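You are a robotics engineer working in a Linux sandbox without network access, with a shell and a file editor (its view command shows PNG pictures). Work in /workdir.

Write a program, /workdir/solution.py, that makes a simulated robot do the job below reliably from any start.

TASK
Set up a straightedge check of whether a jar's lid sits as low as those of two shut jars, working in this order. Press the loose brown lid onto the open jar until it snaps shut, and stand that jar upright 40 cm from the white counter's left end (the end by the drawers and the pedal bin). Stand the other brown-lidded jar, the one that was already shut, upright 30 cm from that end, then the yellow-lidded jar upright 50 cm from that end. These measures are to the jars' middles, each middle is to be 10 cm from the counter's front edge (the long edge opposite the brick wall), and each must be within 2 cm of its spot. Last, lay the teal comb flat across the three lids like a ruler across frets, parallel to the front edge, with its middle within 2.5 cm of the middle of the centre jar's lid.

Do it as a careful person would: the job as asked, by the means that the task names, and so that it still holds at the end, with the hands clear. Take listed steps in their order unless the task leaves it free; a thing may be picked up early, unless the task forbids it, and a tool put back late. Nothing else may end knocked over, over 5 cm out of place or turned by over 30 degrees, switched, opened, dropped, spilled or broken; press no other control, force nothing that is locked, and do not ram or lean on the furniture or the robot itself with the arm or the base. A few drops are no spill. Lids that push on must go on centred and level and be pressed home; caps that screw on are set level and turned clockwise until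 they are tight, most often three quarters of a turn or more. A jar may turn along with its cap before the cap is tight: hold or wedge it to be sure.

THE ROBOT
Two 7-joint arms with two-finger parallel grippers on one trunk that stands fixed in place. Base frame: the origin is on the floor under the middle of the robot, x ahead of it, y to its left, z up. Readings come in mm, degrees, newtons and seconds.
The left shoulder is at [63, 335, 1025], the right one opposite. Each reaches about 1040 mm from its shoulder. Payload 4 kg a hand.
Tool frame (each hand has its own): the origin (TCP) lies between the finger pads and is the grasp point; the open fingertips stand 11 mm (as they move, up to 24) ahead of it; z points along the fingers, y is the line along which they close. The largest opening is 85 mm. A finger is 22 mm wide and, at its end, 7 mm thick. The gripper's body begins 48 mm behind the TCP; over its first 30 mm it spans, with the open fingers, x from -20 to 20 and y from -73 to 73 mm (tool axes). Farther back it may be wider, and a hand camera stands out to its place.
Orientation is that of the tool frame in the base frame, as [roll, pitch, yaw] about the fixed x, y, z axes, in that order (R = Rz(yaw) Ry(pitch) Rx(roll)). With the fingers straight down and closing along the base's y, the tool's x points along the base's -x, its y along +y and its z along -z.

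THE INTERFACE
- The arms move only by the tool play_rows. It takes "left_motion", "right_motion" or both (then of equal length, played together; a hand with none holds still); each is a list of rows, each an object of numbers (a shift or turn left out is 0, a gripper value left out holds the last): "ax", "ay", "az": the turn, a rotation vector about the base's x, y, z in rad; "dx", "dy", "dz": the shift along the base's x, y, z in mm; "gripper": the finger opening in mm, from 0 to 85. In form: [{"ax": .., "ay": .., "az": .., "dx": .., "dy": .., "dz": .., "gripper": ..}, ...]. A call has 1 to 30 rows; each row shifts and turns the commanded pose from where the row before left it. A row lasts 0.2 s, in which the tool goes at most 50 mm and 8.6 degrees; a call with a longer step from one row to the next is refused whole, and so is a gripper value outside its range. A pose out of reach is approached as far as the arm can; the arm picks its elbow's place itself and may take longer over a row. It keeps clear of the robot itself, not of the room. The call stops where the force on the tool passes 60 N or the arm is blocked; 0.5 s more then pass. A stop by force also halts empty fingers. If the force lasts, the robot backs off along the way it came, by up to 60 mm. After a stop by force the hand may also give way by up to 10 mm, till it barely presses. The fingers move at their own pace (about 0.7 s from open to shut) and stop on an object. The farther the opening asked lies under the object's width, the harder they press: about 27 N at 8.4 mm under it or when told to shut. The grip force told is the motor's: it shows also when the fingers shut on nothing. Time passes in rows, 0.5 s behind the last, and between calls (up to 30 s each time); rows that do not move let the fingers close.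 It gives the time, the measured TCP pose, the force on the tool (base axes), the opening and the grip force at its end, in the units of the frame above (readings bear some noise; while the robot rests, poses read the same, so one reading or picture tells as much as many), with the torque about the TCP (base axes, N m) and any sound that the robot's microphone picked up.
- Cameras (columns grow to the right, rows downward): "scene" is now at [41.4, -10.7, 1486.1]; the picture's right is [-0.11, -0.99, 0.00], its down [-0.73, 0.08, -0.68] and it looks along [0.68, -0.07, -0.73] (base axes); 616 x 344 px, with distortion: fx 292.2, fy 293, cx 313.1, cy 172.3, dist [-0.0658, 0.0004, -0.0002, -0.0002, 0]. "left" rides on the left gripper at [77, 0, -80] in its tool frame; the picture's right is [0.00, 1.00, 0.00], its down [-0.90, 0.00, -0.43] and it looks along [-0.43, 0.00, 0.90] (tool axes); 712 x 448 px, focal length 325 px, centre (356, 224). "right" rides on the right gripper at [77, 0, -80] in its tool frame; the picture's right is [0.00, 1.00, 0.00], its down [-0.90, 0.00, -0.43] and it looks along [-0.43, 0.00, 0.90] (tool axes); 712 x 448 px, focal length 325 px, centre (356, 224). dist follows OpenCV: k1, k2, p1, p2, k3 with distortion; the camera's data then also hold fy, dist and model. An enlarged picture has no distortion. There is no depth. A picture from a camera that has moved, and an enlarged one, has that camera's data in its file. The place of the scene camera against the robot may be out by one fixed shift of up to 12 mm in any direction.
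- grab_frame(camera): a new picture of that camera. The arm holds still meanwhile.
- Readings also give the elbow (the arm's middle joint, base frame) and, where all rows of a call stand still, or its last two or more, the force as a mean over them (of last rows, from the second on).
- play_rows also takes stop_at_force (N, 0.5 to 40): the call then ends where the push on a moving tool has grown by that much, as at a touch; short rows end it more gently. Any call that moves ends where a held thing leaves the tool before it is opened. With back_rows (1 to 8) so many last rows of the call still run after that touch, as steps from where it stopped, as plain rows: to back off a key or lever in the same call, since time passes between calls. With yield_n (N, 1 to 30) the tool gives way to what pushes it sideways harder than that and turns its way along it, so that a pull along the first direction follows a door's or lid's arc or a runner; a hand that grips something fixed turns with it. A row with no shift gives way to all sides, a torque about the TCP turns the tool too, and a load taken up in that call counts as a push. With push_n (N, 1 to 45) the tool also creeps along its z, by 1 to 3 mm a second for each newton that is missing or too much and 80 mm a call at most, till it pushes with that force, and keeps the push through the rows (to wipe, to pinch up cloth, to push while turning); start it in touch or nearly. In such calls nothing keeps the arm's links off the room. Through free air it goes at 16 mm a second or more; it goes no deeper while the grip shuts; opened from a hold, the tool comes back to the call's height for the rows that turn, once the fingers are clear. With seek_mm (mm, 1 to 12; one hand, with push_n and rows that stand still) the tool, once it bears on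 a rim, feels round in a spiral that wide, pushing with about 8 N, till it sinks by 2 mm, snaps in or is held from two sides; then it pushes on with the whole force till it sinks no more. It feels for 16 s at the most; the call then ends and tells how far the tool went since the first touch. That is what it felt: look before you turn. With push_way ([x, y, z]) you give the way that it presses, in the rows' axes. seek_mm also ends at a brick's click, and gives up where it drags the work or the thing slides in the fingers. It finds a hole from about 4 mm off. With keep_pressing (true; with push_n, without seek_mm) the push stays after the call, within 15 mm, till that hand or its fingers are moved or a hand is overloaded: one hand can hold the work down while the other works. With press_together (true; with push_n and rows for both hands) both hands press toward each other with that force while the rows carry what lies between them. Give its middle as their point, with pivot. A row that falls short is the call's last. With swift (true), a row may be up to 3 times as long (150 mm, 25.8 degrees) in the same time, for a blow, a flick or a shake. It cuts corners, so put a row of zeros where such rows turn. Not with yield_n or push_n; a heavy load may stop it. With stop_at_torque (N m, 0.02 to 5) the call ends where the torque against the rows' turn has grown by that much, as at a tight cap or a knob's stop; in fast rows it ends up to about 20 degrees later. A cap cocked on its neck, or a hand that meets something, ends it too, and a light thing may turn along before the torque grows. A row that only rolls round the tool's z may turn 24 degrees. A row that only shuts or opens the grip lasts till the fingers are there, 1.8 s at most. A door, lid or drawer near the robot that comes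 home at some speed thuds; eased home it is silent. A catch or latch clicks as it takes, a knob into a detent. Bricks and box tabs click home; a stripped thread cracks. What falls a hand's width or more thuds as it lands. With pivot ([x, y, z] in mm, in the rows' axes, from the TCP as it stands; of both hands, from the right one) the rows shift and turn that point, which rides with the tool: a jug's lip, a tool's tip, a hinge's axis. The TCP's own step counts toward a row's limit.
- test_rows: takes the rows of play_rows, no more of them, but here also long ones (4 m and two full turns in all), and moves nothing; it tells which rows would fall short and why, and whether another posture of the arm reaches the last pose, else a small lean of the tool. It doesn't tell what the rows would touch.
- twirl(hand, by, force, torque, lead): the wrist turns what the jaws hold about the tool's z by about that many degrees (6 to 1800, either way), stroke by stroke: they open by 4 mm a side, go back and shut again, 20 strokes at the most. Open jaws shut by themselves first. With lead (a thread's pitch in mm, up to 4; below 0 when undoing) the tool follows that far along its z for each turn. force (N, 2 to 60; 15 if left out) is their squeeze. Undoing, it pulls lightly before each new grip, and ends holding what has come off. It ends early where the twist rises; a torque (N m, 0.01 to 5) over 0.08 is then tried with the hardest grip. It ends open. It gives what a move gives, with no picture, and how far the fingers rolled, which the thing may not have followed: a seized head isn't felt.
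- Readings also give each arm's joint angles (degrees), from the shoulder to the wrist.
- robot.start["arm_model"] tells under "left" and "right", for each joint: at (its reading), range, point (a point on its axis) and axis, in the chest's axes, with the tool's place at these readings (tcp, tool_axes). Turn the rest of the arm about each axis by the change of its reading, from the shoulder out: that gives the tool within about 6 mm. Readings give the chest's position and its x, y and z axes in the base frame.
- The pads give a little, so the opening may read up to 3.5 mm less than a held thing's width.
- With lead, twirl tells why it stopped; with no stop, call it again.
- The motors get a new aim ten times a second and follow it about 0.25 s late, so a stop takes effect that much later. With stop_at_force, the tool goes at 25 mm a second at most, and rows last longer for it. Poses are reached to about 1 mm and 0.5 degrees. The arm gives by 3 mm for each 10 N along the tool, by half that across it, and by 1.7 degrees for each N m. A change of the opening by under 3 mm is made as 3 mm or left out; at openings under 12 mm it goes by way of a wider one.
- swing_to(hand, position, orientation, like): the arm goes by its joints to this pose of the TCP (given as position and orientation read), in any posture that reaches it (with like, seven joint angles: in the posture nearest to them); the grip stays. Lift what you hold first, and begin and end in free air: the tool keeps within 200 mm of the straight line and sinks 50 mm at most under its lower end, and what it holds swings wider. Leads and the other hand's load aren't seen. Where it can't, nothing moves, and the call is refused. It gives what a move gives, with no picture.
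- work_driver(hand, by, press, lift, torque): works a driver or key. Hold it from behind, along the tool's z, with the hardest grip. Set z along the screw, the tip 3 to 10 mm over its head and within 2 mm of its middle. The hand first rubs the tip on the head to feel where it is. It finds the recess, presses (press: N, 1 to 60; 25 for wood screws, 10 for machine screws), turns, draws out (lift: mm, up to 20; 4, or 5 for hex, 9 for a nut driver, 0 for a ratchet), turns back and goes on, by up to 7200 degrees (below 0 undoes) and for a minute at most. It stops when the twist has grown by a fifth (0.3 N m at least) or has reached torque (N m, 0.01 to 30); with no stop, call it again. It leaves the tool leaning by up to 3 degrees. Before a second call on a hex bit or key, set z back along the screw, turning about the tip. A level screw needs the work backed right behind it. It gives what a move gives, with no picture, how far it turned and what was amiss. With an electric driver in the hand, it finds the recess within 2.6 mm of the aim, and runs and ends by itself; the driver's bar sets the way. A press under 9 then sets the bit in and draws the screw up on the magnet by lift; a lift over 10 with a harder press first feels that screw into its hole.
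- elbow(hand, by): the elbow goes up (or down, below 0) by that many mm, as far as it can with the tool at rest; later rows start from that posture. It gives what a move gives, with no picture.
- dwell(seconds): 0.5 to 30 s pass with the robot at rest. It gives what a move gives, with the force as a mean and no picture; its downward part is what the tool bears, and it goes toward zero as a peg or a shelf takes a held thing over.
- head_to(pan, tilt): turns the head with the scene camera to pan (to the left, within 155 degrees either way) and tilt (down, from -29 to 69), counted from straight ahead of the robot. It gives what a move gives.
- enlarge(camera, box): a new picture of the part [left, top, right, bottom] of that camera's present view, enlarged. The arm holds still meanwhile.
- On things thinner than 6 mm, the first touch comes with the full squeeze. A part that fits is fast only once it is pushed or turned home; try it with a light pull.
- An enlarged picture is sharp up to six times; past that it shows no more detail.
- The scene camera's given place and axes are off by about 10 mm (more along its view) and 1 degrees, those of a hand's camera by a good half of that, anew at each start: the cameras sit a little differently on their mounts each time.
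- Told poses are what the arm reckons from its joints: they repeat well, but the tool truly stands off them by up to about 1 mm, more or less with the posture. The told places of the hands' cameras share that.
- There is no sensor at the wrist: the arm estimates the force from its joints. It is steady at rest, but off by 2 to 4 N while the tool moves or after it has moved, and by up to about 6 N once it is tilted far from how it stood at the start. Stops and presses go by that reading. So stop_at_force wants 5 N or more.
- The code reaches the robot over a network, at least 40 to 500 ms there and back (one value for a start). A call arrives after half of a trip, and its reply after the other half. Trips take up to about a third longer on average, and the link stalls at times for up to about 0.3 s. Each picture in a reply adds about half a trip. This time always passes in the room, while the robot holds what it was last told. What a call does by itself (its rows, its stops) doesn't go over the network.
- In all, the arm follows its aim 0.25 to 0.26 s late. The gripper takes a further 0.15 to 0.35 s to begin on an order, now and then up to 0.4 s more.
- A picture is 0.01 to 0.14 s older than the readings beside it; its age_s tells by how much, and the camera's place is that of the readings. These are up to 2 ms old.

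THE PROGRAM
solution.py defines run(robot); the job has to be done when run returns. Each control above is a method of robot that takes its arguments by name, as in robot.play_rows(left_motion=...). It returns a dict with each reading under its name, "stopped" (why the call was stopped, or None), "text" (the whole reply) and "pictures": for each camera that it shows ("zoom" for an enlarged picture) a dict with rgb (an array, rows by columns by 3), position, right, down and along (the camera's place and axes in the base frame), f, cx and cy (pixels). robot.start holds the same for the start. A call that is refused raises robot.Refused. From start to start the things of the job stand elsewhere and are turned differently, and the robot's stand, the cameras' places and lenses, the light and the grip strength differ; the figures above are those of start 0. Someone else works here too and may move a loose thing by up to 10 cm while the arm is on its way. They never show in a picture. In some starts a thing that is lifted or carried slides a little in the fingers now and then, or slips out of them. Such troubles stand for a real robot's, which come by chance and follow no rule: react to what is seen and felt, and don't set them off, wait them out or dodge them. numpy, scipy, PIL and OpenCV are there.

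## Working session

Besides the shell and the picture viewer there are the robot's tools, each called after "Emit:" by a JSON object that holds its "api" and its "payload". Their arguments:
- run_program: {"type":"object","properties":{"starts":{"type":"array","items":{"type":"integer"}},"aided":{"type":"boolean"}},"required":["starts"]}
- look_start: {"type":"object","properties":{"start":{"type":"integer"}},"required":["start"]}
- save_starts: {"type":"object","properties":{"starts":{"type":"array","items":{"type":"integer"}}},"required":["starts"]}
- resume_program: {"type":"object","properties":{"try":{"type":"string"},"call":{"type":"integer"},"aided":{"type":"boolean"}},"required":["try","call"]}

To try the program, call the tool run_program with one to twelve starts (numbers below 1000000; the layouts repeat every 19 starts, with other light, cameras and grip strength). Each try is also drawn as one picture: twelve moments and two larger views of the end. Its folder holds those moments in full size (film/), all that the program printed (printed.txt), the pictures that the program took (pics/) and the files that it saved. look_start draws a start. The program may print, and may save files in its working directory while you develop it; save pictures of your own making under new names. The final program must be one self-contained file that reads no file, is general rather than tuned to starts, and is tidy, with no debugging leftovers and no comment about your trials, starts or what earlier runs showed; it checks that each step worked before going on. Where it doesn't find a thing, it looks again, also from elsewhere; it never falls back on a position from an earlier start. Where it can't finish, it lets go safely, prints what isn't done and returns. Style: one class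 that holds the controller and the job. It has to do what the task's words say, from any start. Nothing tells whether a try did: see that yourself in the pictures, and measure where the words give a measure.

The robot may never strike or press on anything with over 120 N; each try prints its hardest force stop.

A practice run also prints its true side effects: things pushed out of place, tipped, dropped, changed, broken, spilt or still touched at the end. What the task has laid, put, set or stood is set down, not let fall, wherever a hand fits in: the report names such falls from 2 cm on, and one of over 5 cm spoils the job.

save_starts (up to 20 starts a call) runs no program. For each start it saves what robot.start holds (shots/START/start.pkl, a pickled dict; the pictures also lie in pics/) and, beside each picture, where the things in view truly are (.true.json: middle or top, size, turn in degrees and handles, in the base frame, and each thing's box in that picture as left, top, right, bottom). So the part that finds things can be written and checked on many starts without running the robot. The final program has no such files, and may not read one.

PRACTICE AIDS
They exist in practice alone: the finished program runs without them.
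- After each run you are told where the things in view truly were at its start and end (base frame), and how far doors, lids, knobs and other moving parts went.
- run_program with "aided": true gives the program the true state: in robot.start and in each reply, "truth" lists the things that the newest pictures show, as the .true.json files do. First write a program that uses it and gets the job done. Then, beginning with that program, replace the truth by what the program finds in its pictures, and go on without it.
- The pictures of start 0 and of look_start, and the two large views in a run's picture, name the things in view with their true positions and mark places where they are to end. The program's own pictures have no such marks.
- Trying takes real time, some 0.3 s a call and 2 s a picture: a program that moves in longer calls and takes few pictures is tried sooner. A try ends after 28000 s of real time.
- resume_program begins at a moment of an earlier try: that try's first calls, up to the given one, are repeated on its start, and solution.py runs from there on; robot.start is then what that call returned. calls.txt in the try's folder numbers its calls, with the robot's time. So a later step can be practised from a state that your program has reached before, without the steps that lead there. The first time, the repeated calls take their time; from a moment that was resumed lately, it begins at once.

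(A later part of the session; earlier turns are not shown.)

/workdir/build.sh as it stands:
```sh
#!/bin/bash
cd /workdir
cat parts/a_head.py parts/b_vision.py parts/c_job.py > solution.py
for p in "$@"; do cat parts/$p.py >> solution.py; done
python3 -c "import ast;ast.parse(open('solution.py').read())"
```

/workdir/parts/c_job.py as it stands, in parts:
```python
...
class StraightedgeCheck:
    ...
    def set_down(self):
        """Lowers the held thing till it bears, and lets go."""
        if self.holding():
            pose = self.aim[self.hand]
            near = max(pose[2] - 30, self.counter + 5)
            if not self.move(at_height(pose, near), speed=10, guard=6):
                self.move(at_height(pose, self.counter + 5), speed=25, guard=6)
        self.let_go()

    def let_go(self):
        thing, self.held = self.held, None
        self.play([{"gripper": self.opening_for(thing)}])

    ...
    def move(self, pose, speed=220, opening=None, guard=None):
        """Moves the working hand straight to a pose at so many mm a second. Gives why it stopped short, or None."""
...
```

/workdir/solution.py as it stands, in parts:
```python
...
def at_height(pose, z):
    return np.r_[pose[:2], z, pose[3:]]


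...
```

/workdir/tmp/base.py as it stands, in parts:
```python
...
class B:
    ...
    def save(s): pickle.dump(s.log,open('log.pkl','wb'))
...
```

Emit:
{"api": "run_program", "payload": {"starts": [101,102,103,104,105,106,107,108,109,110,111,112], "aided": false}}

```text
start 101: the program ran to its end; ended at 251 s after 163 calls; force stops 0; side effects: none; picture: runs/019_start101/film.png
truly, at the start (base frame, mm): body butter jar middle [443.0, 103.0, 925.0], turned 132.0 degrees; counter front strip top [594.0, -56.0, 900.0], turned -45.0 degrees; body butter jar middle [665.0, -226.0, 925.0], turned -45.0 degrees; clay mask jar middle [750.0, -127.0, 925.0], turned -45.0 degrees; comb middle [640.0, 46.0, 902.0], turned -45.0 degrees; lid middle [368.0, 156.0, 905.0], turned -45.0 degrees; kitchen scale tare button middle [526.0, 243.0, 919.0], slid to -0.0 (shut 0.0, open 2.0); kitchen scale middle [548.0, 343.0, 909.0], turned -45.0 degrees; lid middle [665.0, -226.0, 948.0], turned -45.0 degrees; hand mirror middle [672.0, 241.0, 906.0], turned 48.0 degrees; lid middle [750.0, -127.0, 948.0], turned -45.0 degrees; spray bottle trigger middle [673.0, 541.0, 1125.0], turned to -0.0 degrees (shut 0.0, open 20.0)
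truly, at the end (base frame, mm): body butter jar middle [564.0, -69.0, 925.0], turned 134.0 degrees; body butter jar middle [493.0, 1.0, 925.0], turned -45.0 degrees; clay mask jar middle [635.0, -139.0, 925.0], turned -45.0 degrees; comb middle [560.0, -70.0, 955.0], turned -46.0 degrees; lid middle [564.0, -69.0, 948.0], turned -42.0 degrees; kitchen scale middle [548.0, 343.0, 909.0], turned -45.0 degrees; spray bottle trigger middle [673.0, 541.0, 1125.0], turned to -0.0 degrees (shut 0.0, open 20.0)
truly, parts that move: kitchen scale tare button slides from 0 (shut) to 2 (open) mm: -0 at the start, -0 to -0 on the way, -0 at the end; spray bottle trigger turns from 0 (shut) to 20 (open) degrees: -0 at the start, -0 to -0 on the way, -0 at the end; outlet switch turns from -12 (shut) to 12 (open) degrees: -12 at the start, -12 to -12 on the way, -12 at the end; second drawer slides from 0 (shut) to 485 (open) mm: 0 at the start, 0 to 0 on the way, 0 at the end
Shutting the open jar.
Standing the centre jar.
Standing the brown jar.
Standing the yellow jar.
Laying the comb.
Laying the comb.
Done: the lid is shut, the three jars stand in their row and the comb lies across them.

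start 102: the program ran to its end; ended at 202 s after 139 calls; force stops 0; side effects: none; picture: runs/019_start102/film.png
truly, at the start (base frame, mm): body butter jar middle [457.0, 77.0, 925.0], turned 75.0 degrees; counter front strip top [594.0, -56.0, 900.0], turned -45.0 degrees; body butter jar middle [665.0, -226.0, 925.0], turned -45.0 degrees; clay mask jar middle [750.0, -127.0, 925.0], turned -45.0 degrees; comb middle [636.0, 29.0, 902.0], turned -45.0 degrees; lid middle [368.0, 156.0, 905.0], turned -45.0 degrees; kitchen scale tare button middle [526.0, 243.0, 919.0], slid to -0.0 (shut 0.0, open 2.0); kitchen scale middle [548.0, 343.0, 909.0], turned -45.0 degrees; lid middle [665.0, -226.0, 948.0], turned -45.0 degrees
truly, at the end (base frame, mm): body butter jar middle [566.0, -71.0, 925.0], turned 77.0 degrees; body butter jar middle [495.0, 0.0, 925.0], turned -45.0 degrees; clay mask jar middle [636.0, -141.0, 925.0], turned -45.0 degrees; comb middle [568.0, -69.0, 955.0], turned -46.0 degrees; lid middle [566.0, -71.0, 948.0], turned -45.0 degrees; kitchen scale middle [548.0, 343.0, 909.0], turned -45.0 degrees; kitchen scale tare button middle [526.0, 243.0, 919.0], slid to -0.0 (shut 0.0, open 2.0); spray bottle trigger middle [673.0, 541.0, 1125.0], turned to -0.0 degrees (shut 0.0, open 20.0)
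truly, parts that move: kitchen scale tare button slides from 0 (shut) to 2 (open) mm: -0 at the start, -0 to -0 on the way, -0 at the end; spray bottle trigger turns from 0 (shut) to 20 (open) degrees: -0 at the start, -0 to -0 on the way, -0 at the end; outlet switch turns from -12 (shut) to 12 (open) degrees: -12 at the start, -12 to -12 on the way, -12 at the end; second drawer slides from 0 (shut) to 485 (open) mm: 0 at the start, 0 to 0 on the way, 0 at the end
Shutting the open jar.
Standing the centre jar.
Standing the brown jar.
Standing the yellow jar.
Laying the comb.
Done: the lid is shut, the three jars stand in their row and the comb lies across them.

start 103: the program ran to its end; ended at 192 s after 141 calls; force stops 0; side effects: none; picture: runs/019_start103/film.png
truly, at the start (base frame, mm): body butter jar middle [474.0, 50.0, 925.0], turned -45.0 degrees; counter front strip top [629.0, -92.0, 900.0], turned -45.0 degrees; body butter jar middle [700.0, -261.0, 925.0], turned -45.0 degrees; clay mask jar middle [785.0, -162.0, 925.0], turned -45.0 degrees; comb middle [666.0, 12.0, 902.0], turned -45.0 degrees; lid middle [403.0, 120.0, 905.0], turned -45.0 degrees; kitchen scale tare button middle [561.0, 208.0, 919.0], slid to -0.0 (shut 0.0, open 2.0); kitchen scale middle [583.0, 308.0, 909.0], turned -45.0 degrees; lid middle [700.0, -261.0, 948.0], turned -45.0 degrees; hand mirror middle [707.0, 206.0, 906.0], turned 48.0 degrees; lid middle [785.0, -162.0, 948.0], turned -45.0 degrees; spray bottle trigger middle [709.0, 506.0, 1125.0], turned to -0.0 degrees (shut 0.0, open 20.0)
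truly, at the end (base frame, mm): body butter jar middle [598.0, -106.0, 925.0], turned -45.0 degrees; body butter jar middle [530.0, -37.0, 925.0], turned -45.0 degrees; clay mask jar middle [672.0, -177.0, 925.0], turned -45.0 degrees; comb middle [598.0, -104.0, 955.0], turned -45.0 degrees; lid middle [598.0, -106.0, 948.0], turned -45.0 degrees; kitchen scale middle [583.0, 308.0, 909.0], turned -45.0 degrees; spray bottle trigger middle [709.0, 506.0, 1125.0], turned to -0.0 degrees (shut 0.0, open 20.0)
truly, parts that move: kitchen scale tare button slides from 0 (shut) to 2 (open) mm: -0 at the start, -0 to -0 on the way, -0 at the end; spray bottle trigger turns from 0 (shut) to 20 (open) degrees: -0 at the start, -0 to -0 on the way, -0 at the end; outlet switch turns from -12 (shut) to 12 (open) degrees: -12 at the start, -12 to -12 on the way, -12 at the end; second drawer slides from 0 (shut) to 485 (open) mm: 0 at the start, 0 to 0 on the way, 0 at the end
Shutting the open jar.
Standing the centre jar.
Standing the brown jar.
Standing the yellow jar.
Laying the comb.
Done: the lid is shut, the three jars stand in their row and the comb lies across them.

start 104: the program ran to its end; ended at 219 s after 155 calls; force stops 0; side effects: none; picture: runs/019_start104/film.png
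truly, at the start (base frame, mm): body butter jar middle [474.0, 49.0, 925.0], turned -45.0 degrees; counter front strip top [629.0, -92.0, 900.0], turned -45.0 degrees; body butter jar middle [700.0, -262.0, 925.0], turned -45.0 degrees; clay mask jar middle [785.0, -163.0, 925.0], turned -45.0 degrees; comb middle [663.0, 13.0, 902.0], turned -45.0 degrees; lid middle [403.0, 120.0, 905.0], turned -45.0 degrees; kitchen scale tare button middle [561.0, 208.0, 919.0], slid to -0.0 (shut 0.0, open 2.0); kitchen scale middle [583.0, 308.0, 909.0], turned -45.0 degrees; hand mirror middle [707.0, 205.0, 906.0], turned 48.0 degrees; spray bottle trigger middle [709.0, 505.0, 1125.0], turned to -0.0 degrees (shut 0.0, open 20.0)
truly, at the end (base frame, mm): body butter jar middle [601.0, -107.0, 925.0], turned -44.0 degrees; body butter jar middle [529.0, -36.0, 925.0], turned -46.0 degrees; clay mask jar middle [671.0, -177.0, 925.0], turned -45.0 degrees; comb middle [601.0, -108.0, 955.0], turned -45.0 degrees; lid middle [601.0, -107.0, 948.0], turned -45.0 degrees; kitchen scale middle [583.0, 308.0, 909.0], turned -45.0 degrees; spray bottle trigger middle [709.0, 505.0, 1125.0], turned to -0.0 degrees (shut 0.0, open 20.0); kitchen scale tare button middle [561.0, 208.0, 919.0], slid to -0.0 (shut 0.0, open 2.0)
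truly, parts that move: kitchen scale tare button slides from 0 (shut) to 2 (open) mm: -0 at the start, -0 to -0 on the way, -0 at the end; spray bottle trigger turns from 0 (shut) to 20 (open) degrees: -0 at the start, -0 to -0 on the way, -0 at the end; outlet switch turns from -12 (shut) to 12 (open) degrees: -12 at the start, -12 to -12 on the way, -12 at the end; second drawer slides from 0 (shut) to 485 (open) mm: 0 at the start, 0 to 0 on the way, 0 at the end
Shutting the open jar.
Standing the centre jar.
Standing the brown jar.
Standing the brown jar.
Standing the yellow jar.
Laying the comb.
Done: the lid is shut, the three jars stand in their row and the comb lies across them.

start 105: the program ran to its end; ended at 206 s after 140 calls; force stops 0; side effects: none; picture: runs/019_start105/film.png
truly, at the start (base frame, mm): body butter jar middle [465.0, 46.0, 925.0], turned -40.0 degrees; counter front strip top [629.0, -92.0, 900.0], turned -45.0 degrees; body butter jar middle [700.0, -262.0, 925.0], turned -45.0 degrees; clay mask jar middle [785.0, -163.0, 925.0], turned -45.0 degrees; comb middle [672.0, -7.0, 902.0], turned -45.0 degrees; lid middle [403.0, 120.0, 905.0], turned -45.0 degrees; kitchen scale tare button middle [561.0, 208.0, 919.0], slid to -0.0 (shut 0.0, open 2.0); kitchen scale middle [583.0, 308.0, 909.0], turned -45.0 degrees; lid middle [700.0, -262.0, 948.0], turned -45.0 degrees
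truly, at the end (base frame, mm): body butter jar middle [601.0, -108.0, 925.0], turned -42.0 degrees; body butter jar middle [530.0, -38.0, 925.0], turned -45.0 degrees; clay mask jar middle [671.0, -180.0, 925.0], turned -45.0 degrees; comb middle [603.0, -108.0, 955.0], turned -45.0 degrees; lid middle [601.0, -108.0, 948.0], turned -45.0 degrees; kitchen scale middle [583.0, 308.0, 909.0], turned -45.0 degrees; spray bottle trigger middle [709.0, 505.0, 1125.0], turned to -0.0 degrees (shut 0.0, open 20.0)
truly, parts that move: kitchen scale tare button slides from 0 (shut) to 2 (open) mm: -0 at the start, -0 to -0 on the way, -0 at the end; spray bottle trigger turns from 0 (shut) to 20 (open) degrees: -0 at the start, -0 to -0 on the way, -0 at the end; outlet switch turns from -12 (shut) to 12 (open) degrees: -12 at the start, -12 to -12 on the way, -12 at the end; second drawer slides from 0 (shut) to 485 (open) mm: 0 at the start, 0 to 0 on the way, 0 at the end
Shutting the open jar.
Standing the centre jar.
Standing the brown jar.
Standing the yellow jar.
Laying the comb.
Done: the lid is shut, the three jars stand in their row and the comb lies across them.

start 106: the program ran to its end; ended at 225 s after 141 calls; force stops 0; side effects: none; picture: runs/019_start106/film.png
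truly, at the start (base frame, mm): body butter jar middle [422.0, 55.0, 925.0], turned -97.0 degrees; counter front strip top [559.0, -92.0, 900.0], turned -45.0 degrees; body butter jar middle [629.0, -261.0, 925.0], turned -45.0 degrees; clay mask jar middle [714.0, -162.0, 925.0], turned -45.0 degrees; comb middle [620.0, -12.0, 902.0], turned -45.0 degrees; lid middle [332.0, 120.0, 905.0], turned -45.0 degrees; kitchen scale tare button middle [491.0, 208.0, 919.0], slid to -0.0 (shut 0.0, open 2.0); kitchen scale middle [513.0, 308.0, 909.0], turned -45.0 degrees; hand mirror middle [636.0, 205.0, 906.0], turned 48.0 degrees; lid middle [629.0, -261.0, 948.0], turned -45.0 degrees; spray bottle trigger middle [638.0, 506.0, 1125.0], turned to -0.0 degrees (shut 0.0, open 20.0); spray bottle middle [668.0, 485.0, 1035.0], turned -35.0 degrees; lid middle [714.0, -162.0, 948.0], turned -45.0 degrees
truly, at the end (base frame, mm): body butter jar middle [530.0, -108.0, 925.0], turned -93.0 degrees; body butter jar middle [457.0, -36.0, 925.0], turned -45.0 degrees; clay mask jar middle [600.0, -178.0, 925.0], turned -45.0 degrees; comb middle [530.0, -108.0, 955.0], turned -45.0 degrees; lid middle [530.0, -108.0, 948.0], turned -45.0 degrees; spray bottle trigger middle [638.0, 506.0, 1125.0], turned to -0.0 degrees (shut 0.0, open 20.0); kitchen scale middle [513.0, 308.0, 909.0], turned -45.0 degrees; kitchen scale tare button middle [491.0, 208.0, 919.0], slid to -0.0 (shut 0.0, open 2.0); spray bottle middle [668.0, 485.0, 1035.0], turned -35.0 degrees
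truly, parts that move: kitchen scale tare button slides from 0 (shut) to 2 (open) mm: -0 at the start, -0 to -0 on the way, -0 at the end; spray bottle trigger turns from 0 (shut) to 20 (open) degrees: -0 at the start, -0 to -0 on the way, -0 at the end; outlet switch turns from -12 (shut) to 12 (open) degrees: -12 at the start, -12 to -12 on the way, -12 at the end
Shutting the open jar.
Standing the centre jar.
Standing the brown jar.
Standing the yellow jar.
Laying the comb.
Done: the lid is shut, the three jars stand in their row and the comb lies across them.

start 107: the program ran to its end; ended at 189 s after 140 calls; force stops 0; side effects: none; picture: runs/019_start107/film.png
truly, at the start (base frame, mm): body butter jar middle [438.0, 85.0, 925.0], turned -45.0 degrees; counter front strip top [594.0, -57.0, 900.0], turned -45.0 degrees; body butter jar middle [665.0, -226.0, 925.0], turned -45.0 degrees; clay mask jar middle [750.0, -127.0, 925.0], turned -45.0 degrees; comb middle [651.0, 23.0, 902.0], turned -45.0 degrees; lid middle [368.0, 156.0, 905.0], turned -45.0 degrees; kitchen scale tare button middle [526.0, 243.0, 919.0], slid to -0.0 (shut 0.0, open 2.0); kitchen scale middle [548.0, 343.0, 909.0], turned -45.0 degrees; hand mirror middle [672.0, 241.0, 906.0], turned 48.0 degrees; lid middle [665.0, -226.0, 948.0], turned -45.0 degrees; spray bottle trigger middle [674.0, 541.0, 1125.0], turned to -0.0 degrees (shut 0.0, open 20.0)
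truly, at the end (base frame, mm): body butter jar middle [564.0, -73.0, 925.0], turned -45.0 degrees; body butter jar middle [493.0, 1.0, 925.0], turned -45.0 degrees; clay mask jar middle [636.0, -142.0, 925.0], turned -45.0 degrees; comb middle [566.0, -74.0, 955.0], turned -45.0 degrees; lid middle [564.0, -73.0, 948.0], turned -44.0 degrees; kitchen scale middle [548.0, 343.0, 909.0], turned -45.0 degrees; kitchen scale tare button middle [526.0, 243.0, 919.0], slid to -0.0 (shut 0.0, open 2.0); spray bottle trigger middle [674.0, 541.0, 1125.0], turned to -0.0 degrees (shut 0.0, open 20.0)
truly, parts that move: kitchen scale tare button slides from 0 (shut) to 2 (open) mm: -0 at the start, -0 to -0 on the way, -0 at the end; spray bottle trigger turns from 0 (shut) to 20 (open) degrees: -0 at the start, -0 to -0 on the way, -0 at the end; outlet switch turns from -12 (shut) to 12 (open) degrees: -12 at the start, -12 to -12 on the way, -12 at the end; second drawer slides from 0 (shut) to 485 (open) mm: 0 at the start, 0 to 0 on the way, 0 at the end
Shutting the open jar.
Standing the centre jar.
Standing the brown jar.
Standing the yellow jar.
Laying the comb.
Done: the lid is shut, the three jars stand in their row and the comb lies across them.

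start 108: the program ran to its end; ended at 239 s after 142 calls; force stops 0; side effects: none; picture: runs/019_start108/film.png
truly, at the start (base frame, mm): body butter jar middle [531.0, 80.0, 925.0], turned 129.0 degrees; counter front strip top [665.0, -57.0, 900.0], turned -45.0 degrees; body butter jar middle [735.0, -226.0, 925.0], turned -45.0 degrees; clay mask jar middle [820.0, -127.0, 925.0], turned -45.0 degrees; comb middle [707.0, 28.0, 902.0], turned -45.0 degrees; lid middle [438.0, 156.0, 905.0], turned -45.0 degrees; kitchen scale tare button middle [597.0, 243.0, 919.0], slid to -0.0 (shut 0.0, open 2.0); kitchen scale middle [619.0, 343.0, 909.0], turned -45.0 degrees; hand mirror middle [743.0, 241.0, 906.0], turned 48.0 degrees
truly, at the end (base frame, mm): body butter jar middle [636.0, -73.0, 925.0], turned 130.0 degrees; body butter jar middle [564.0, -3.0, 925.0], turned -45.0 degrees; clay mask jar middle [705.0, -144.0, 925.0], turned -45.0 degrees; comb middle [636.0, -73.0, 955.0], turned -45.0 degrees; lid middle [636.0, -73.0, 948.0], turned -44.0 degrees; kitchen scale middle [619.0, 343.0, 909.0], turned -45.0 degrees; kitchen scale tare button middle [597.0, 243.0, 919.0], slid to -0.0 (shut 0.0, open 2.0)
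truly, parts that move: kitchen scale tare button slides from 0 (shut) to 2 (open) mm: -0 at the start, -0 to -0 on the way, -0 at the end; outlet switch turns from -12 (shut) to 12 (open) degrees: -12 at the start, -12 to -12 on the way, -12 at the end; second drawer slides from 0 (shut) to 485 (open) mm: 0 at the start, 0 to 0 on the way, 0 at the end
Shutting the open jar.
Standing the centre jar.
Standing the brown jar.
Standing the yellow jar.
Laying the comb.
Done: the lid is shut, the three jars stand in their row and the comb lies across them.

start 109: the program ran to its end; ended at 224 s after 140 calls; force stops 0; side effects: none; picture: runs/019_start109/film.png
truly, at the start (base frame, mm): body butter jar middle [438.0, 85.0, 925.0], turned -45.0 degrees; counter front strip top [594.0, -56.0, 900.0], turned -45.0 degrees; body butter jar middle [665.0, -226.0, 925.0], turned -45.0 degrees; clay mask jar middle [750.0, -127.0, 925.0], turned -45.0 degrees; comb middle [643.0, 9.0, 902.0], turned -45.0 degrees; lid middle [368.0, 156.0, 905.0], turned -45.0 degrees; lid middle [665.0, -226.0, 948.0], turned -45.0 degrees; kitchen scale tare button middle [526.0, 243.0, 919.0], slid to -0.0 (shut 0.0, open 2.0); lid middle [750.0, -127.0, 948.0], turned -45.0 degrees; kitchen scale middle [548.0, 343.0, 909.0], turned -45.0 degrees
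truly, at the end (base frame, mm): body butter jar middle [565.0, -73.0, 925.0], turned -44.0 degrees; body butter jar middle [495.0, -2.0, 925.0], turned -45.0 degrees; clay mask jar middle [636.0, -143.0, 925.0], turned -45.0 degrees; comb middle [567.0, -74.0, 955.0], turned -45.0 degrees; lid middle [565.0, -73.0, 948.0], turned -44.0 degrees; kitchen scale middle [548.0, 343.0, 909.0], turned -45.0 degrees; kitchen scale tare button middle [526.0, 243.0, 919.0], slid to -0.0 (shut 0.0, open 2.0); spray bottle trigger middle [673.0, 541.0, 1125.0], turned to -0.0 degrees (shut 0.0, open 20.0)
truly, parts that move: kitchen scale tare button slides from 0 (shut) to 2 (open) mm: -0 at the start, -0 to -0 on the way, -0 at the end; spray bottle trigger turns from 0 (shut) to 20 (open) degrees: -0 at the start, -0 to -0 on the way, -0 at the end; outlet switch turns from -12 (shut) to 12 (open) degrees: -12 at the start, -12 to -12 on the way, -12 at the end; second drawer slides from 0 (shut) to 485 (open) mm: 0 at the start, 0 to 0 on the way, 0 at the end
Shutting the open jar.
Standing the centre jar.
Standing the brown jar.
Standing the yellow jar.
Laying the comb.
Done: the lid is shut, the three jars stand in their row and the comb lies across them.

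start 110: the program ran to its end; ended at 211 s after 150 calls; force stops 0; side effects: none; picture: runs/019_start110/film.png
truly, at the start (base frame, mm): body butter jar middle [474.0, 49.0, 925.0], turned -45.0 degrees; counter front strip top [629.0, -92.0, 900.0], turned -45.0 degrees; body butter jar middle [700.0, -262.0, 925.0], turned -45.0 degrees; clay mask jar middle [785.0, -163.0, 925.0], turned -45.0 degrees; comb middle [680.0, -9.0, 902.0], turned -45.0 degrees; lid middle [403.0, 120.0, 905.0], turned -45.0 degrees; kitchen scale tare button middle [561.0, 208.0, 919.0], slid to -0.0 (shut 0.0, open 2.0); lid middle [700.0, -262.0, 948.0], turned -45.0 degrees; kitchen scale middle [583.0, 308.0, 909.0], turned -45.0 degrees; lid middle [785.0, -163.0, 948.0], turned -45.0 degrees
truly, at the end (base frame, mm): body butter jar middle [602.0, -108.0, 925.0], turned -45.0 degrees; body butter jar middle [530.0, -37.0, 925.0], turned -45.0 degrees; clay mask jar middle [673.0, -179.0, 925.0], turned -45.0 degrees; comb middle [603.0, -108.0, 955.0], turned -45.0 degrees; lid middle [602.0, -108.0, 948.0], turned -44.0 degrees; kitchen scale middle [583.0, 308.0, 909.0], turned -45.0 degrees; spray bottle trigger middle [709.0, 505.0, 1125.0], turned to -0.0 degrees (shut 0.0, open 20.0); kitchen scale tare button middle [561.0, 208.0, 919.0], slid to -0.0 (shut 0.0, open 2.0)
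truly, parts that move: kitchen scale tare button slides from 0 (shut) to 2 (open) mm: -0 at the start, -0 to -0 on the way, -0 at the end; spray bottle trigger turns from 0 (shut) to 20 (open) degrees: -0 at the start, -0 to -0 on the way, -0 at the end; outlet switch turns from -12 (shut) to 12 (open) degrees: -12 at the start, -12 to -12 on the way, -12 at the end; second drawer slides from 0 (shut) to 485 (open) mm: 0 at the start, 0 to 0 on the way, 0 at the end
Shutting the open jar.
Standing the centre jar.
Standing the brown jar.
Standing the yellow jar.
Laying the comb.
Done: the lid is shut, the three jars stand in their row and the comb lies across them.

start 111: the program ran to its end; ended at 219 s after 153 calls; force stops 0; side effects: none; picture: runs/019_start111/film.png
truly, at the start (base frame, mm): body butter jar middle [424.0, 116.0, 925.0], turned 54.0 degrees; counter front strip top [559.0, -21.0, 900.0], turned -45.0 degrees; body butter jar middle [629.0, -191.0, 925.0], turned -45.0 degrees; clay mask jar middle [714.0, -92.0, 925.0], turned -45.0 degrees; comb middle [601.0, 50.0, 902.0], turned -45.0 degrees; lid middle [332.0, 191.0, 905.0], turned -45.0 degrees; kitchen scale tare button middle [491.0, 279.0, 919.0], slid to -0.0 (shut 0.0, open 2.0); lid middle [629.0, -191.0, 948.0], turned -45.0 degrees; kitchen scale middle [513.0, 379.0, 909.0], turned -45.0 degrees; lid middle [714.0, -92.0, 948.0], turned -45.0 degrees; hand mirror middle [636.0, 276.0, 906.0], turned 48.0 degrees
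truly, at the end (base frame, mm): body butter jar middle [530.0, -35.0, 925.0], turned 56.0 degrees; body butter jar middle [460.0, 33.0, 925.0], turned -45.0 degrees; clay mask jar middle [601.0, -107.0, 925.0], turned -45.0 degrees; comb middle [533.0, -35.0, 955.0], turned -45.0 degrees; lid middle [530.0, -35.0, 948.0], turned -53.0 degrees; kitchen scale middle [513.0, 379.0, 909.0], turned -45.0 degrees; spray bottle trigger middle [638.0, 576.0, 1125.0], turned to -0.0 degrees (shut 0.0, open 20.0); spray bottle middle [668.0, 555.0, 1035.0], turned -35.0 degrees
truly, parts that move: kitchen scale tare button slides from 0 (shut) to 2 (open) mm: -0 at the start, -0 to -0 on the way, -0 at the end; spray bottle trigger turns from 0 (shut) to 20 (open) degrees: -0 at the start, -0 to -0 on the way, -0 at the end; outlet switch turns from -12 (shut) to 12 (open) degrees: -12 at the start, -12 to -12 on the way, -12 at the end; second drawer slides from 0 (shut) to 485 (open) mm: 0 at the start, 0 to 0 on the way, 0 at the end
Shutting the open jar.
Standing the centre jar.
Standing the brown jar.
Standing the yellow jar.
Laying the comb.
Done: the lid is shut, the three jars stand in their row and the comb lies across them.

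start 112: the program ran to its end; ended at 216 s after 141 calls; force stops 0; side effects: none; picture: runs/019_start112/film.png
truly, at the start (base frame, mm): body butter jar middle [368.0, 85.0, 925.0], turned -45.0 degrees; counter front strip top [523.0, -56.0, 900.0], turned -45.0 degrees; body butter jar middle [594.0, -226.0, 925.0], turned -45.0 degrees; clay mask jar middle [679.0, -127.0, 925.0], turned -45.0 degrees; comb middle [547.0, 24.0, 902.0], turned -45.0 degrees; lid middle [297.0, 156.0, 905.0], turned -45.0 degrees; kitchen scale tare button middle [455.0, 243.0, 919.0], slid to -0.0 (shut 0.0, open 2.0); lid middle [594.0, -226.0, 948.0], turned -45.0 degrees; kitchen scale middle [477.0, 343.0, 909.0], turned -45.0 degrees; hand mirror middle [601.0, 241.0, 906.0], turned 48.0 degrees; lid middle [679.0, -127.0, 948.0], turned -45.0 degrees; spray bottle trigger middle [603.0, 541.0, 1125.0], turned to -0.0 degrees (shut 0.0, open 20.0); spray bottle middle [633.0, 520.0, 1035.0], turned -35.0 degrees; sponge middle [746.0, 407.0, 916.0]
truly, at the end (base frame, mm): body butter jar middle [495.0, -70.0, 925.0], turned -45.0 degrees; body butter jar middle [424.0, 0.0, 925.0], turned -45.0 degrees; clay mask jar middle [568.0, -141.0, 925.0], turned -45.0 degrees; comb middle [495.0, -72.0, 955.0], turned -45.0 degrees; lid middle [495.0, -70.0, 948.0], turned -45.0 degrees; kitchen scale middle [477.0, 343.0, 909.0], turned -45.0 degrees; spray bottle trigger middle [603.0, 541.0, 1125.0], turned to -0.0 degrees (shut 0.0, open 20.0); kitchen scale tare button middle [455.0, 243.0, 919.0], slid to -0.0 (shut 0.0, open 2.0); spray bottle middle [633.0, 520.0, 1035.0], turned -35.0 degrees
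truly, parts that move: kitchen scale tare button slides from 0 (shut) to 2 (open) mm: -0 at the start, -0 to -0 on the way, -0 at the end; spray bottle trigger turns from 0 (shut) to 20 (open) degrees: -0 at the start, -0 to -0 on the way, -0 at the end; outlet switch turns from -12 (shut) to 12 (open) degrees: -12 at the start, -12 to -12 on the way, -12 at the end
Shutting the open jar.
Standing the centre jar.
Standing the brown jar.
Standing the yellow jar.
Laying the comb.
Done: the lid is shut, the three jars stand in their row and the comb lies across them.
```

```bash
cd /workdir; ls runs/019_start101; for d in runs/019_*; do echo "$d: $(tr '\n' ' ' < $d/printed.txt | sed 's/Shutting the open jar./L/g; s/Standing the \(.\)[a-z]* jar./\1/g; s/Laying the comb./K/g' | cut -c1-150)"; done
```

```text
calls.txt
film
film.png
pics
printed.txt
solution.py
runs/019_start101: L c b y K K Done: the lid is shut, the three jars stand in their row and the comb lies across them. 
runs/019_start102: L c b y K Done: the lid is shut, the three jars stand in their row and the comb lies across them. 
runs/019_start103: L c b y K Done: the lid is shut, the three jars stand in their row and the comb lies across them. 
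runs/019_start104: L c b b y K Done: the lid is shut, the three jars stand in their row and the comb lies across them. 
runs/019_start105: L c b y K Done: the lid is shut, the three jars stand in their row and the comb lies across them. 
runs/019_start106: L c b y K Done: the lid is shut, the three jars stand in their row and the comb lies across them. 
runs/019_start107: L c b y K Done: the lid is shut, the three jars stand in their row and the comb lies across them. 
runs/019_start108: L c b y K Done: the lid is shut, the three jars stand in their row and the comb lies across them. 
runs/019_start109: L c b y K Done: the lid is shut, the three jars stand in their row and the comb lies across them. 
runs/019_start110: L c b y K Done: the lid is shut, the three jars stand in their row and the comb lies across them. 
runs/019_start111: L c b y K Done: the lid is shut, the three jars stand in their row and the comb lies across them. 
runs/019_start112: L c b y K Done: the lid is shut, the three jars stand in their row and the comb lies across them. 
```

View /workdir/runs/019_start101/film.png

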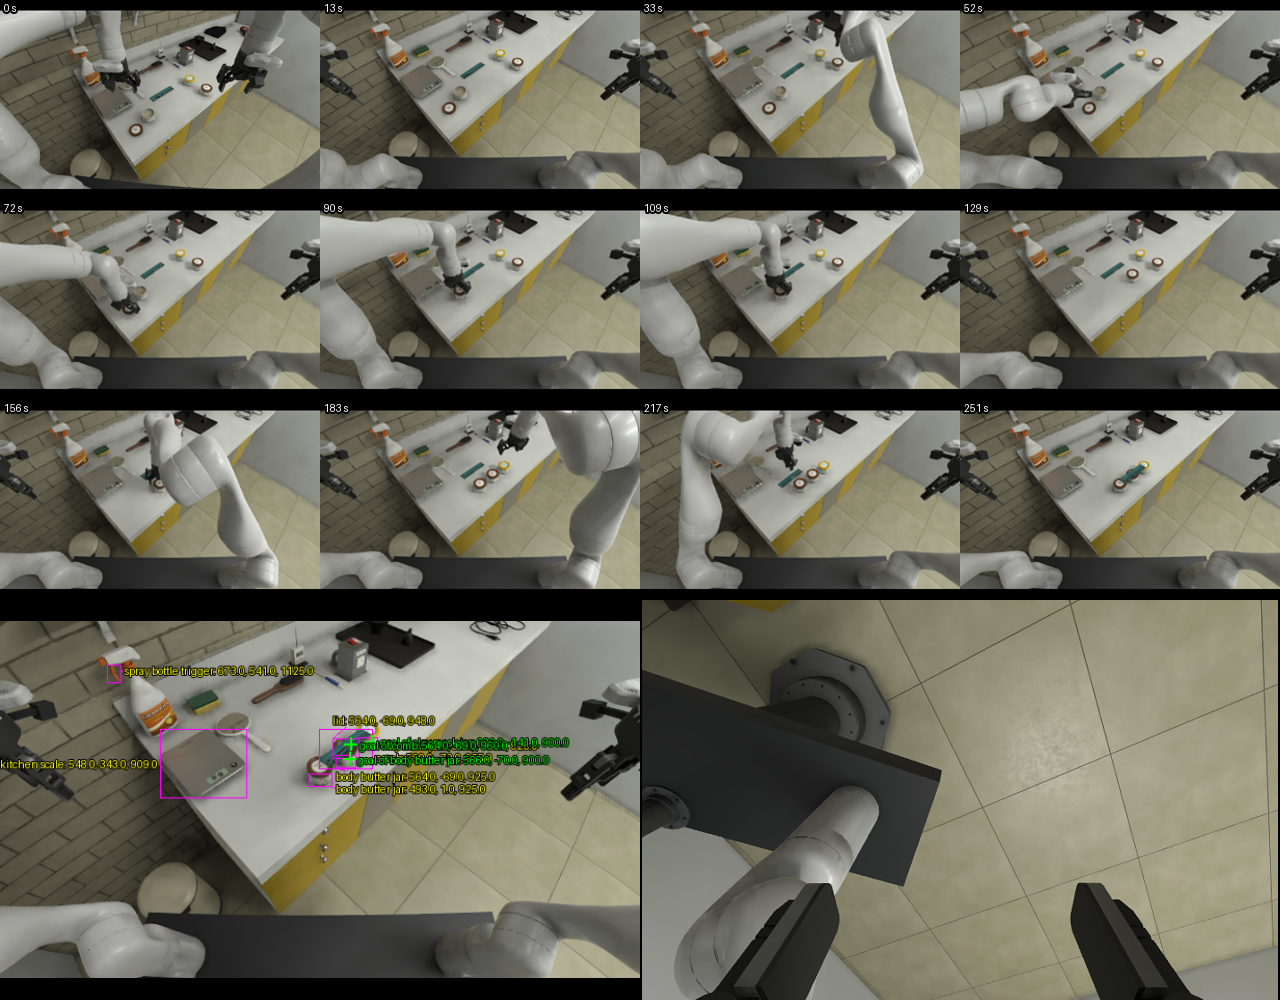

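```bash
cd /workdir; ls runs/019_start101/pics | grep png | tr '\n' ' '; echo; sed -n '125,163p' runs/019_start101/calls.txt | tr '\n' ';'; echo; ls runs/019_start104/pics | grep png | tr '\n' ' '; echo;  sed -n '85,125p' runs/019_start104/calls.txt | tr '\n' ';'
```

```text
000_left.png 000_right.png 000_scene.png 008_scene.png 010_right.png 013_right.png 015_right.png 018_right.png 020_right.png 023_right.png 027_left.png 030_left.png 032_left.png 035_left.png 037_left.png 040_left.png 043_left.png 048_left.png 051_left.png 055_left.png 057_left.png 073_left.png 076_left.png 079_left.png 083_left.png 086_left.png 095_left.png 099_right.png 103_right.png 106_right.png 109_right.png 112_right.png 114_right.png 122_right.png 124_right.png 128_right.png 131_right.png 135_right.png 143_right.png 146_left.png 151_left.png 154_left.png 157_left.png 161_left.png 164_left.png 170_left.png 172_left.png 177_left.png 180_left.png 183_left.png 191_left.png 193_left.png 
125 200.7 s play_rows;126 202.5 s play_rows;127 202.7 s grab_frame;128 205.2 s play_rows;129 205.4 s grab_frame;130 206.7 s play_rows;131 211.4 s play_rows;132 212.4 s play_rows;133 212.6 s grab_frame;134 214.1 s play_rows;135 215.3 s play_rows;136 215.6 s grab_frame;137 217.2 s play_rows;138 218.8 s play_rows;139 219.7 s play_rows;140 221.6 s play_rows;141 221.9 s grab_frame;142 224.1 s play_rows;143 224.4 s grab_frame;144 225.8 s play_rows;145 230.3 s play_rows;146 231.3 s play_rows;147 231.6 s grab_frame;148 233.1 s play_rows;149 234.2 s play_rows;150 234.5 s grab_frame;151 236.2 s play_rows;152 238.2 s play_rows;153 238.4 s grab_frame;154 239.6 s play_rows;155 240.5 s play_rows;156 241.3 s play_rows;157 242.7 s play_rows;158 243.6 s play_rows;159 245.2 s play_rows;160 245.4 s grab_frame;161 246.9 s play_rows;162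 247.1 s grab_frame;163 251.4 s play_rows;
000_left.png 000_right.png 000_scene.png 008_scene.png 010_right.png 013_right.png 015_right.png 018_right.png 020_right.png 023_right.png 027_left.png 030_left.png 032_left.png 035_left.png 037_left.png 040_left.png 043_left.png 048_left.png 051_left.png 055_left.png 057_left.png 074_left.png 078_right.png 082_right.png 085_right.png 089_right.png 097_right.png 099_right.png 103_right.png 106_right.png 113_right.png 115_right.png 119_right.png 122_right.png 125_right.png 127_right.png 130_right.png 137_right.png 140_right.png 143_right.png 146_right.png 150_right.png 157_right.png 161_left.png 166_left.png 169_left.png 172_left.png 180_left.png 182_left.png 
85 132.8 s play_rows;86 132.9 s grab_frame;87 133.8 s play_rows;88 136.7 s play_rows;89 138.1 s play_rows;90 139.1 s play_rows;91 140.8 s play_rows;92 140.9 s grab_frame;93 143.0 s play_rows;94 143.1 s grab_frame;95 144.2 s play_rows;96 147.2 s play_rows;97 147.3 s grab_frame;98 148.6 s play_rows;99 149.6 s play_rows;100 149.8 s grab_frame;101 150.7 s play_rows;102 152.0 s play_rows;103 152.2 s grab_frame;104 153.9 s play_rows;105 154.0 s grab_frame;106 155.5 s play_rows;107 155.6 s grab_frame;108 156.5 s play_rows;109 157.5 s play_rows;110 159.7 s play_rows;111 160.9 s play_rows;112 162.1 s play_rows;113 163.6 s play_rows;114 163.7 s grab_frame;115 166.5 s play_rows;116 166.6 s grab_frame;117 167.7 s play_rows;118 170.5 s play_rows;119 170.6 s grab_frame;120 172.1 s play_rows;121 173.1 s play_rows;122 173.2 s grab_frame;123 174.1 s play_rows;124 175.9 s play_rows;125 176.1 s grab_frame;
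```

```bash
cd /workdir; python3 - <<'EOF'
from PIL import Image,ImageDraw
fs=[('101','157_left'),('101','161_left'),('101','193_left'),('104','106_right'),('104','113_right'),('104','182_left')]
W=Image.new('RGB',(3*475,2*299))
for i,(s,f) in enumerate(fs):
    im=Image.open(f'runs/019_start{s}/pics/{f}.png').convert('RGB').resize((475,299)); ImageDraw.Draw(im).text((4,4),s+' '+f,fill='red')
    W.paste(im,((i%3)*475,(i//3)*299))
W.save('tmp/redo.png')
EOF
```

```text
(no output)
```

View /workdir/tmp/redo.png

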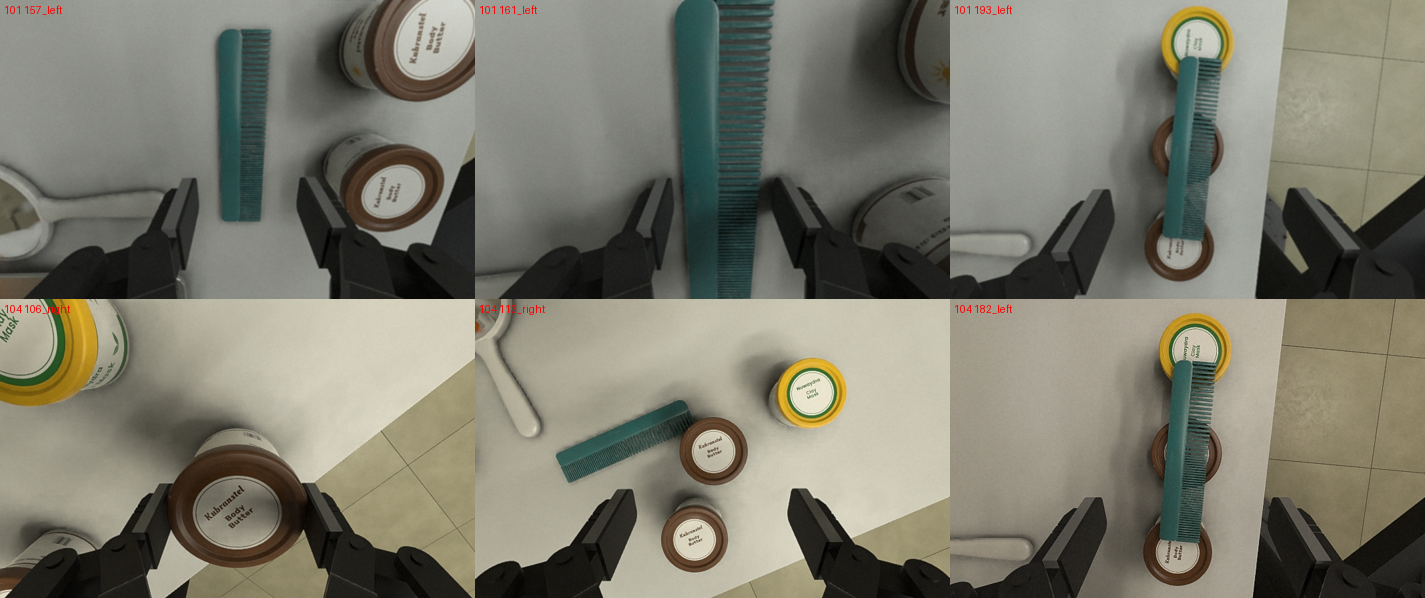

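```bash
cd /workdir; python3 - <<'EOF'
p='parts/c_job.py'
t=open(p).read()
old='''                self.move(at_height(pose, self.counter + 5), speed=25, guard=6)
        self.let_go()

    def let_go(self):
        thing, self.held = self.held, None
'''
new='''                self.move(at_height(pose, self.counter + 5), speed=25, guard=6)
        else:
            print("The hold was lost.")
        thing, self.held = self.held, None
'''
assert t.count(old)==1; t=t.replace(old,new)
open(p,'w').write(t)
EOF
grep -n "let_go" parts/*.py; ./build.sh; md5sum solution.py
cat > tmp/sum.sh <<'EOF'
for d in "$@"; do echo "$d: $(tr '\n' ' ' < $d/printed.txt | sed 's/Shutting the open jar./L/g; s/Standing the \(.\)[a-z]* jar./\1/g; s/Laying the comb./K/g; s/The hold was lost./(lost)/g; s/Done:.*/Done/' | cut -c1-250)"; done; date
EOF
```

```text
de4df53b3ba8fd407b19d53263cc7a3e  solution.py
```

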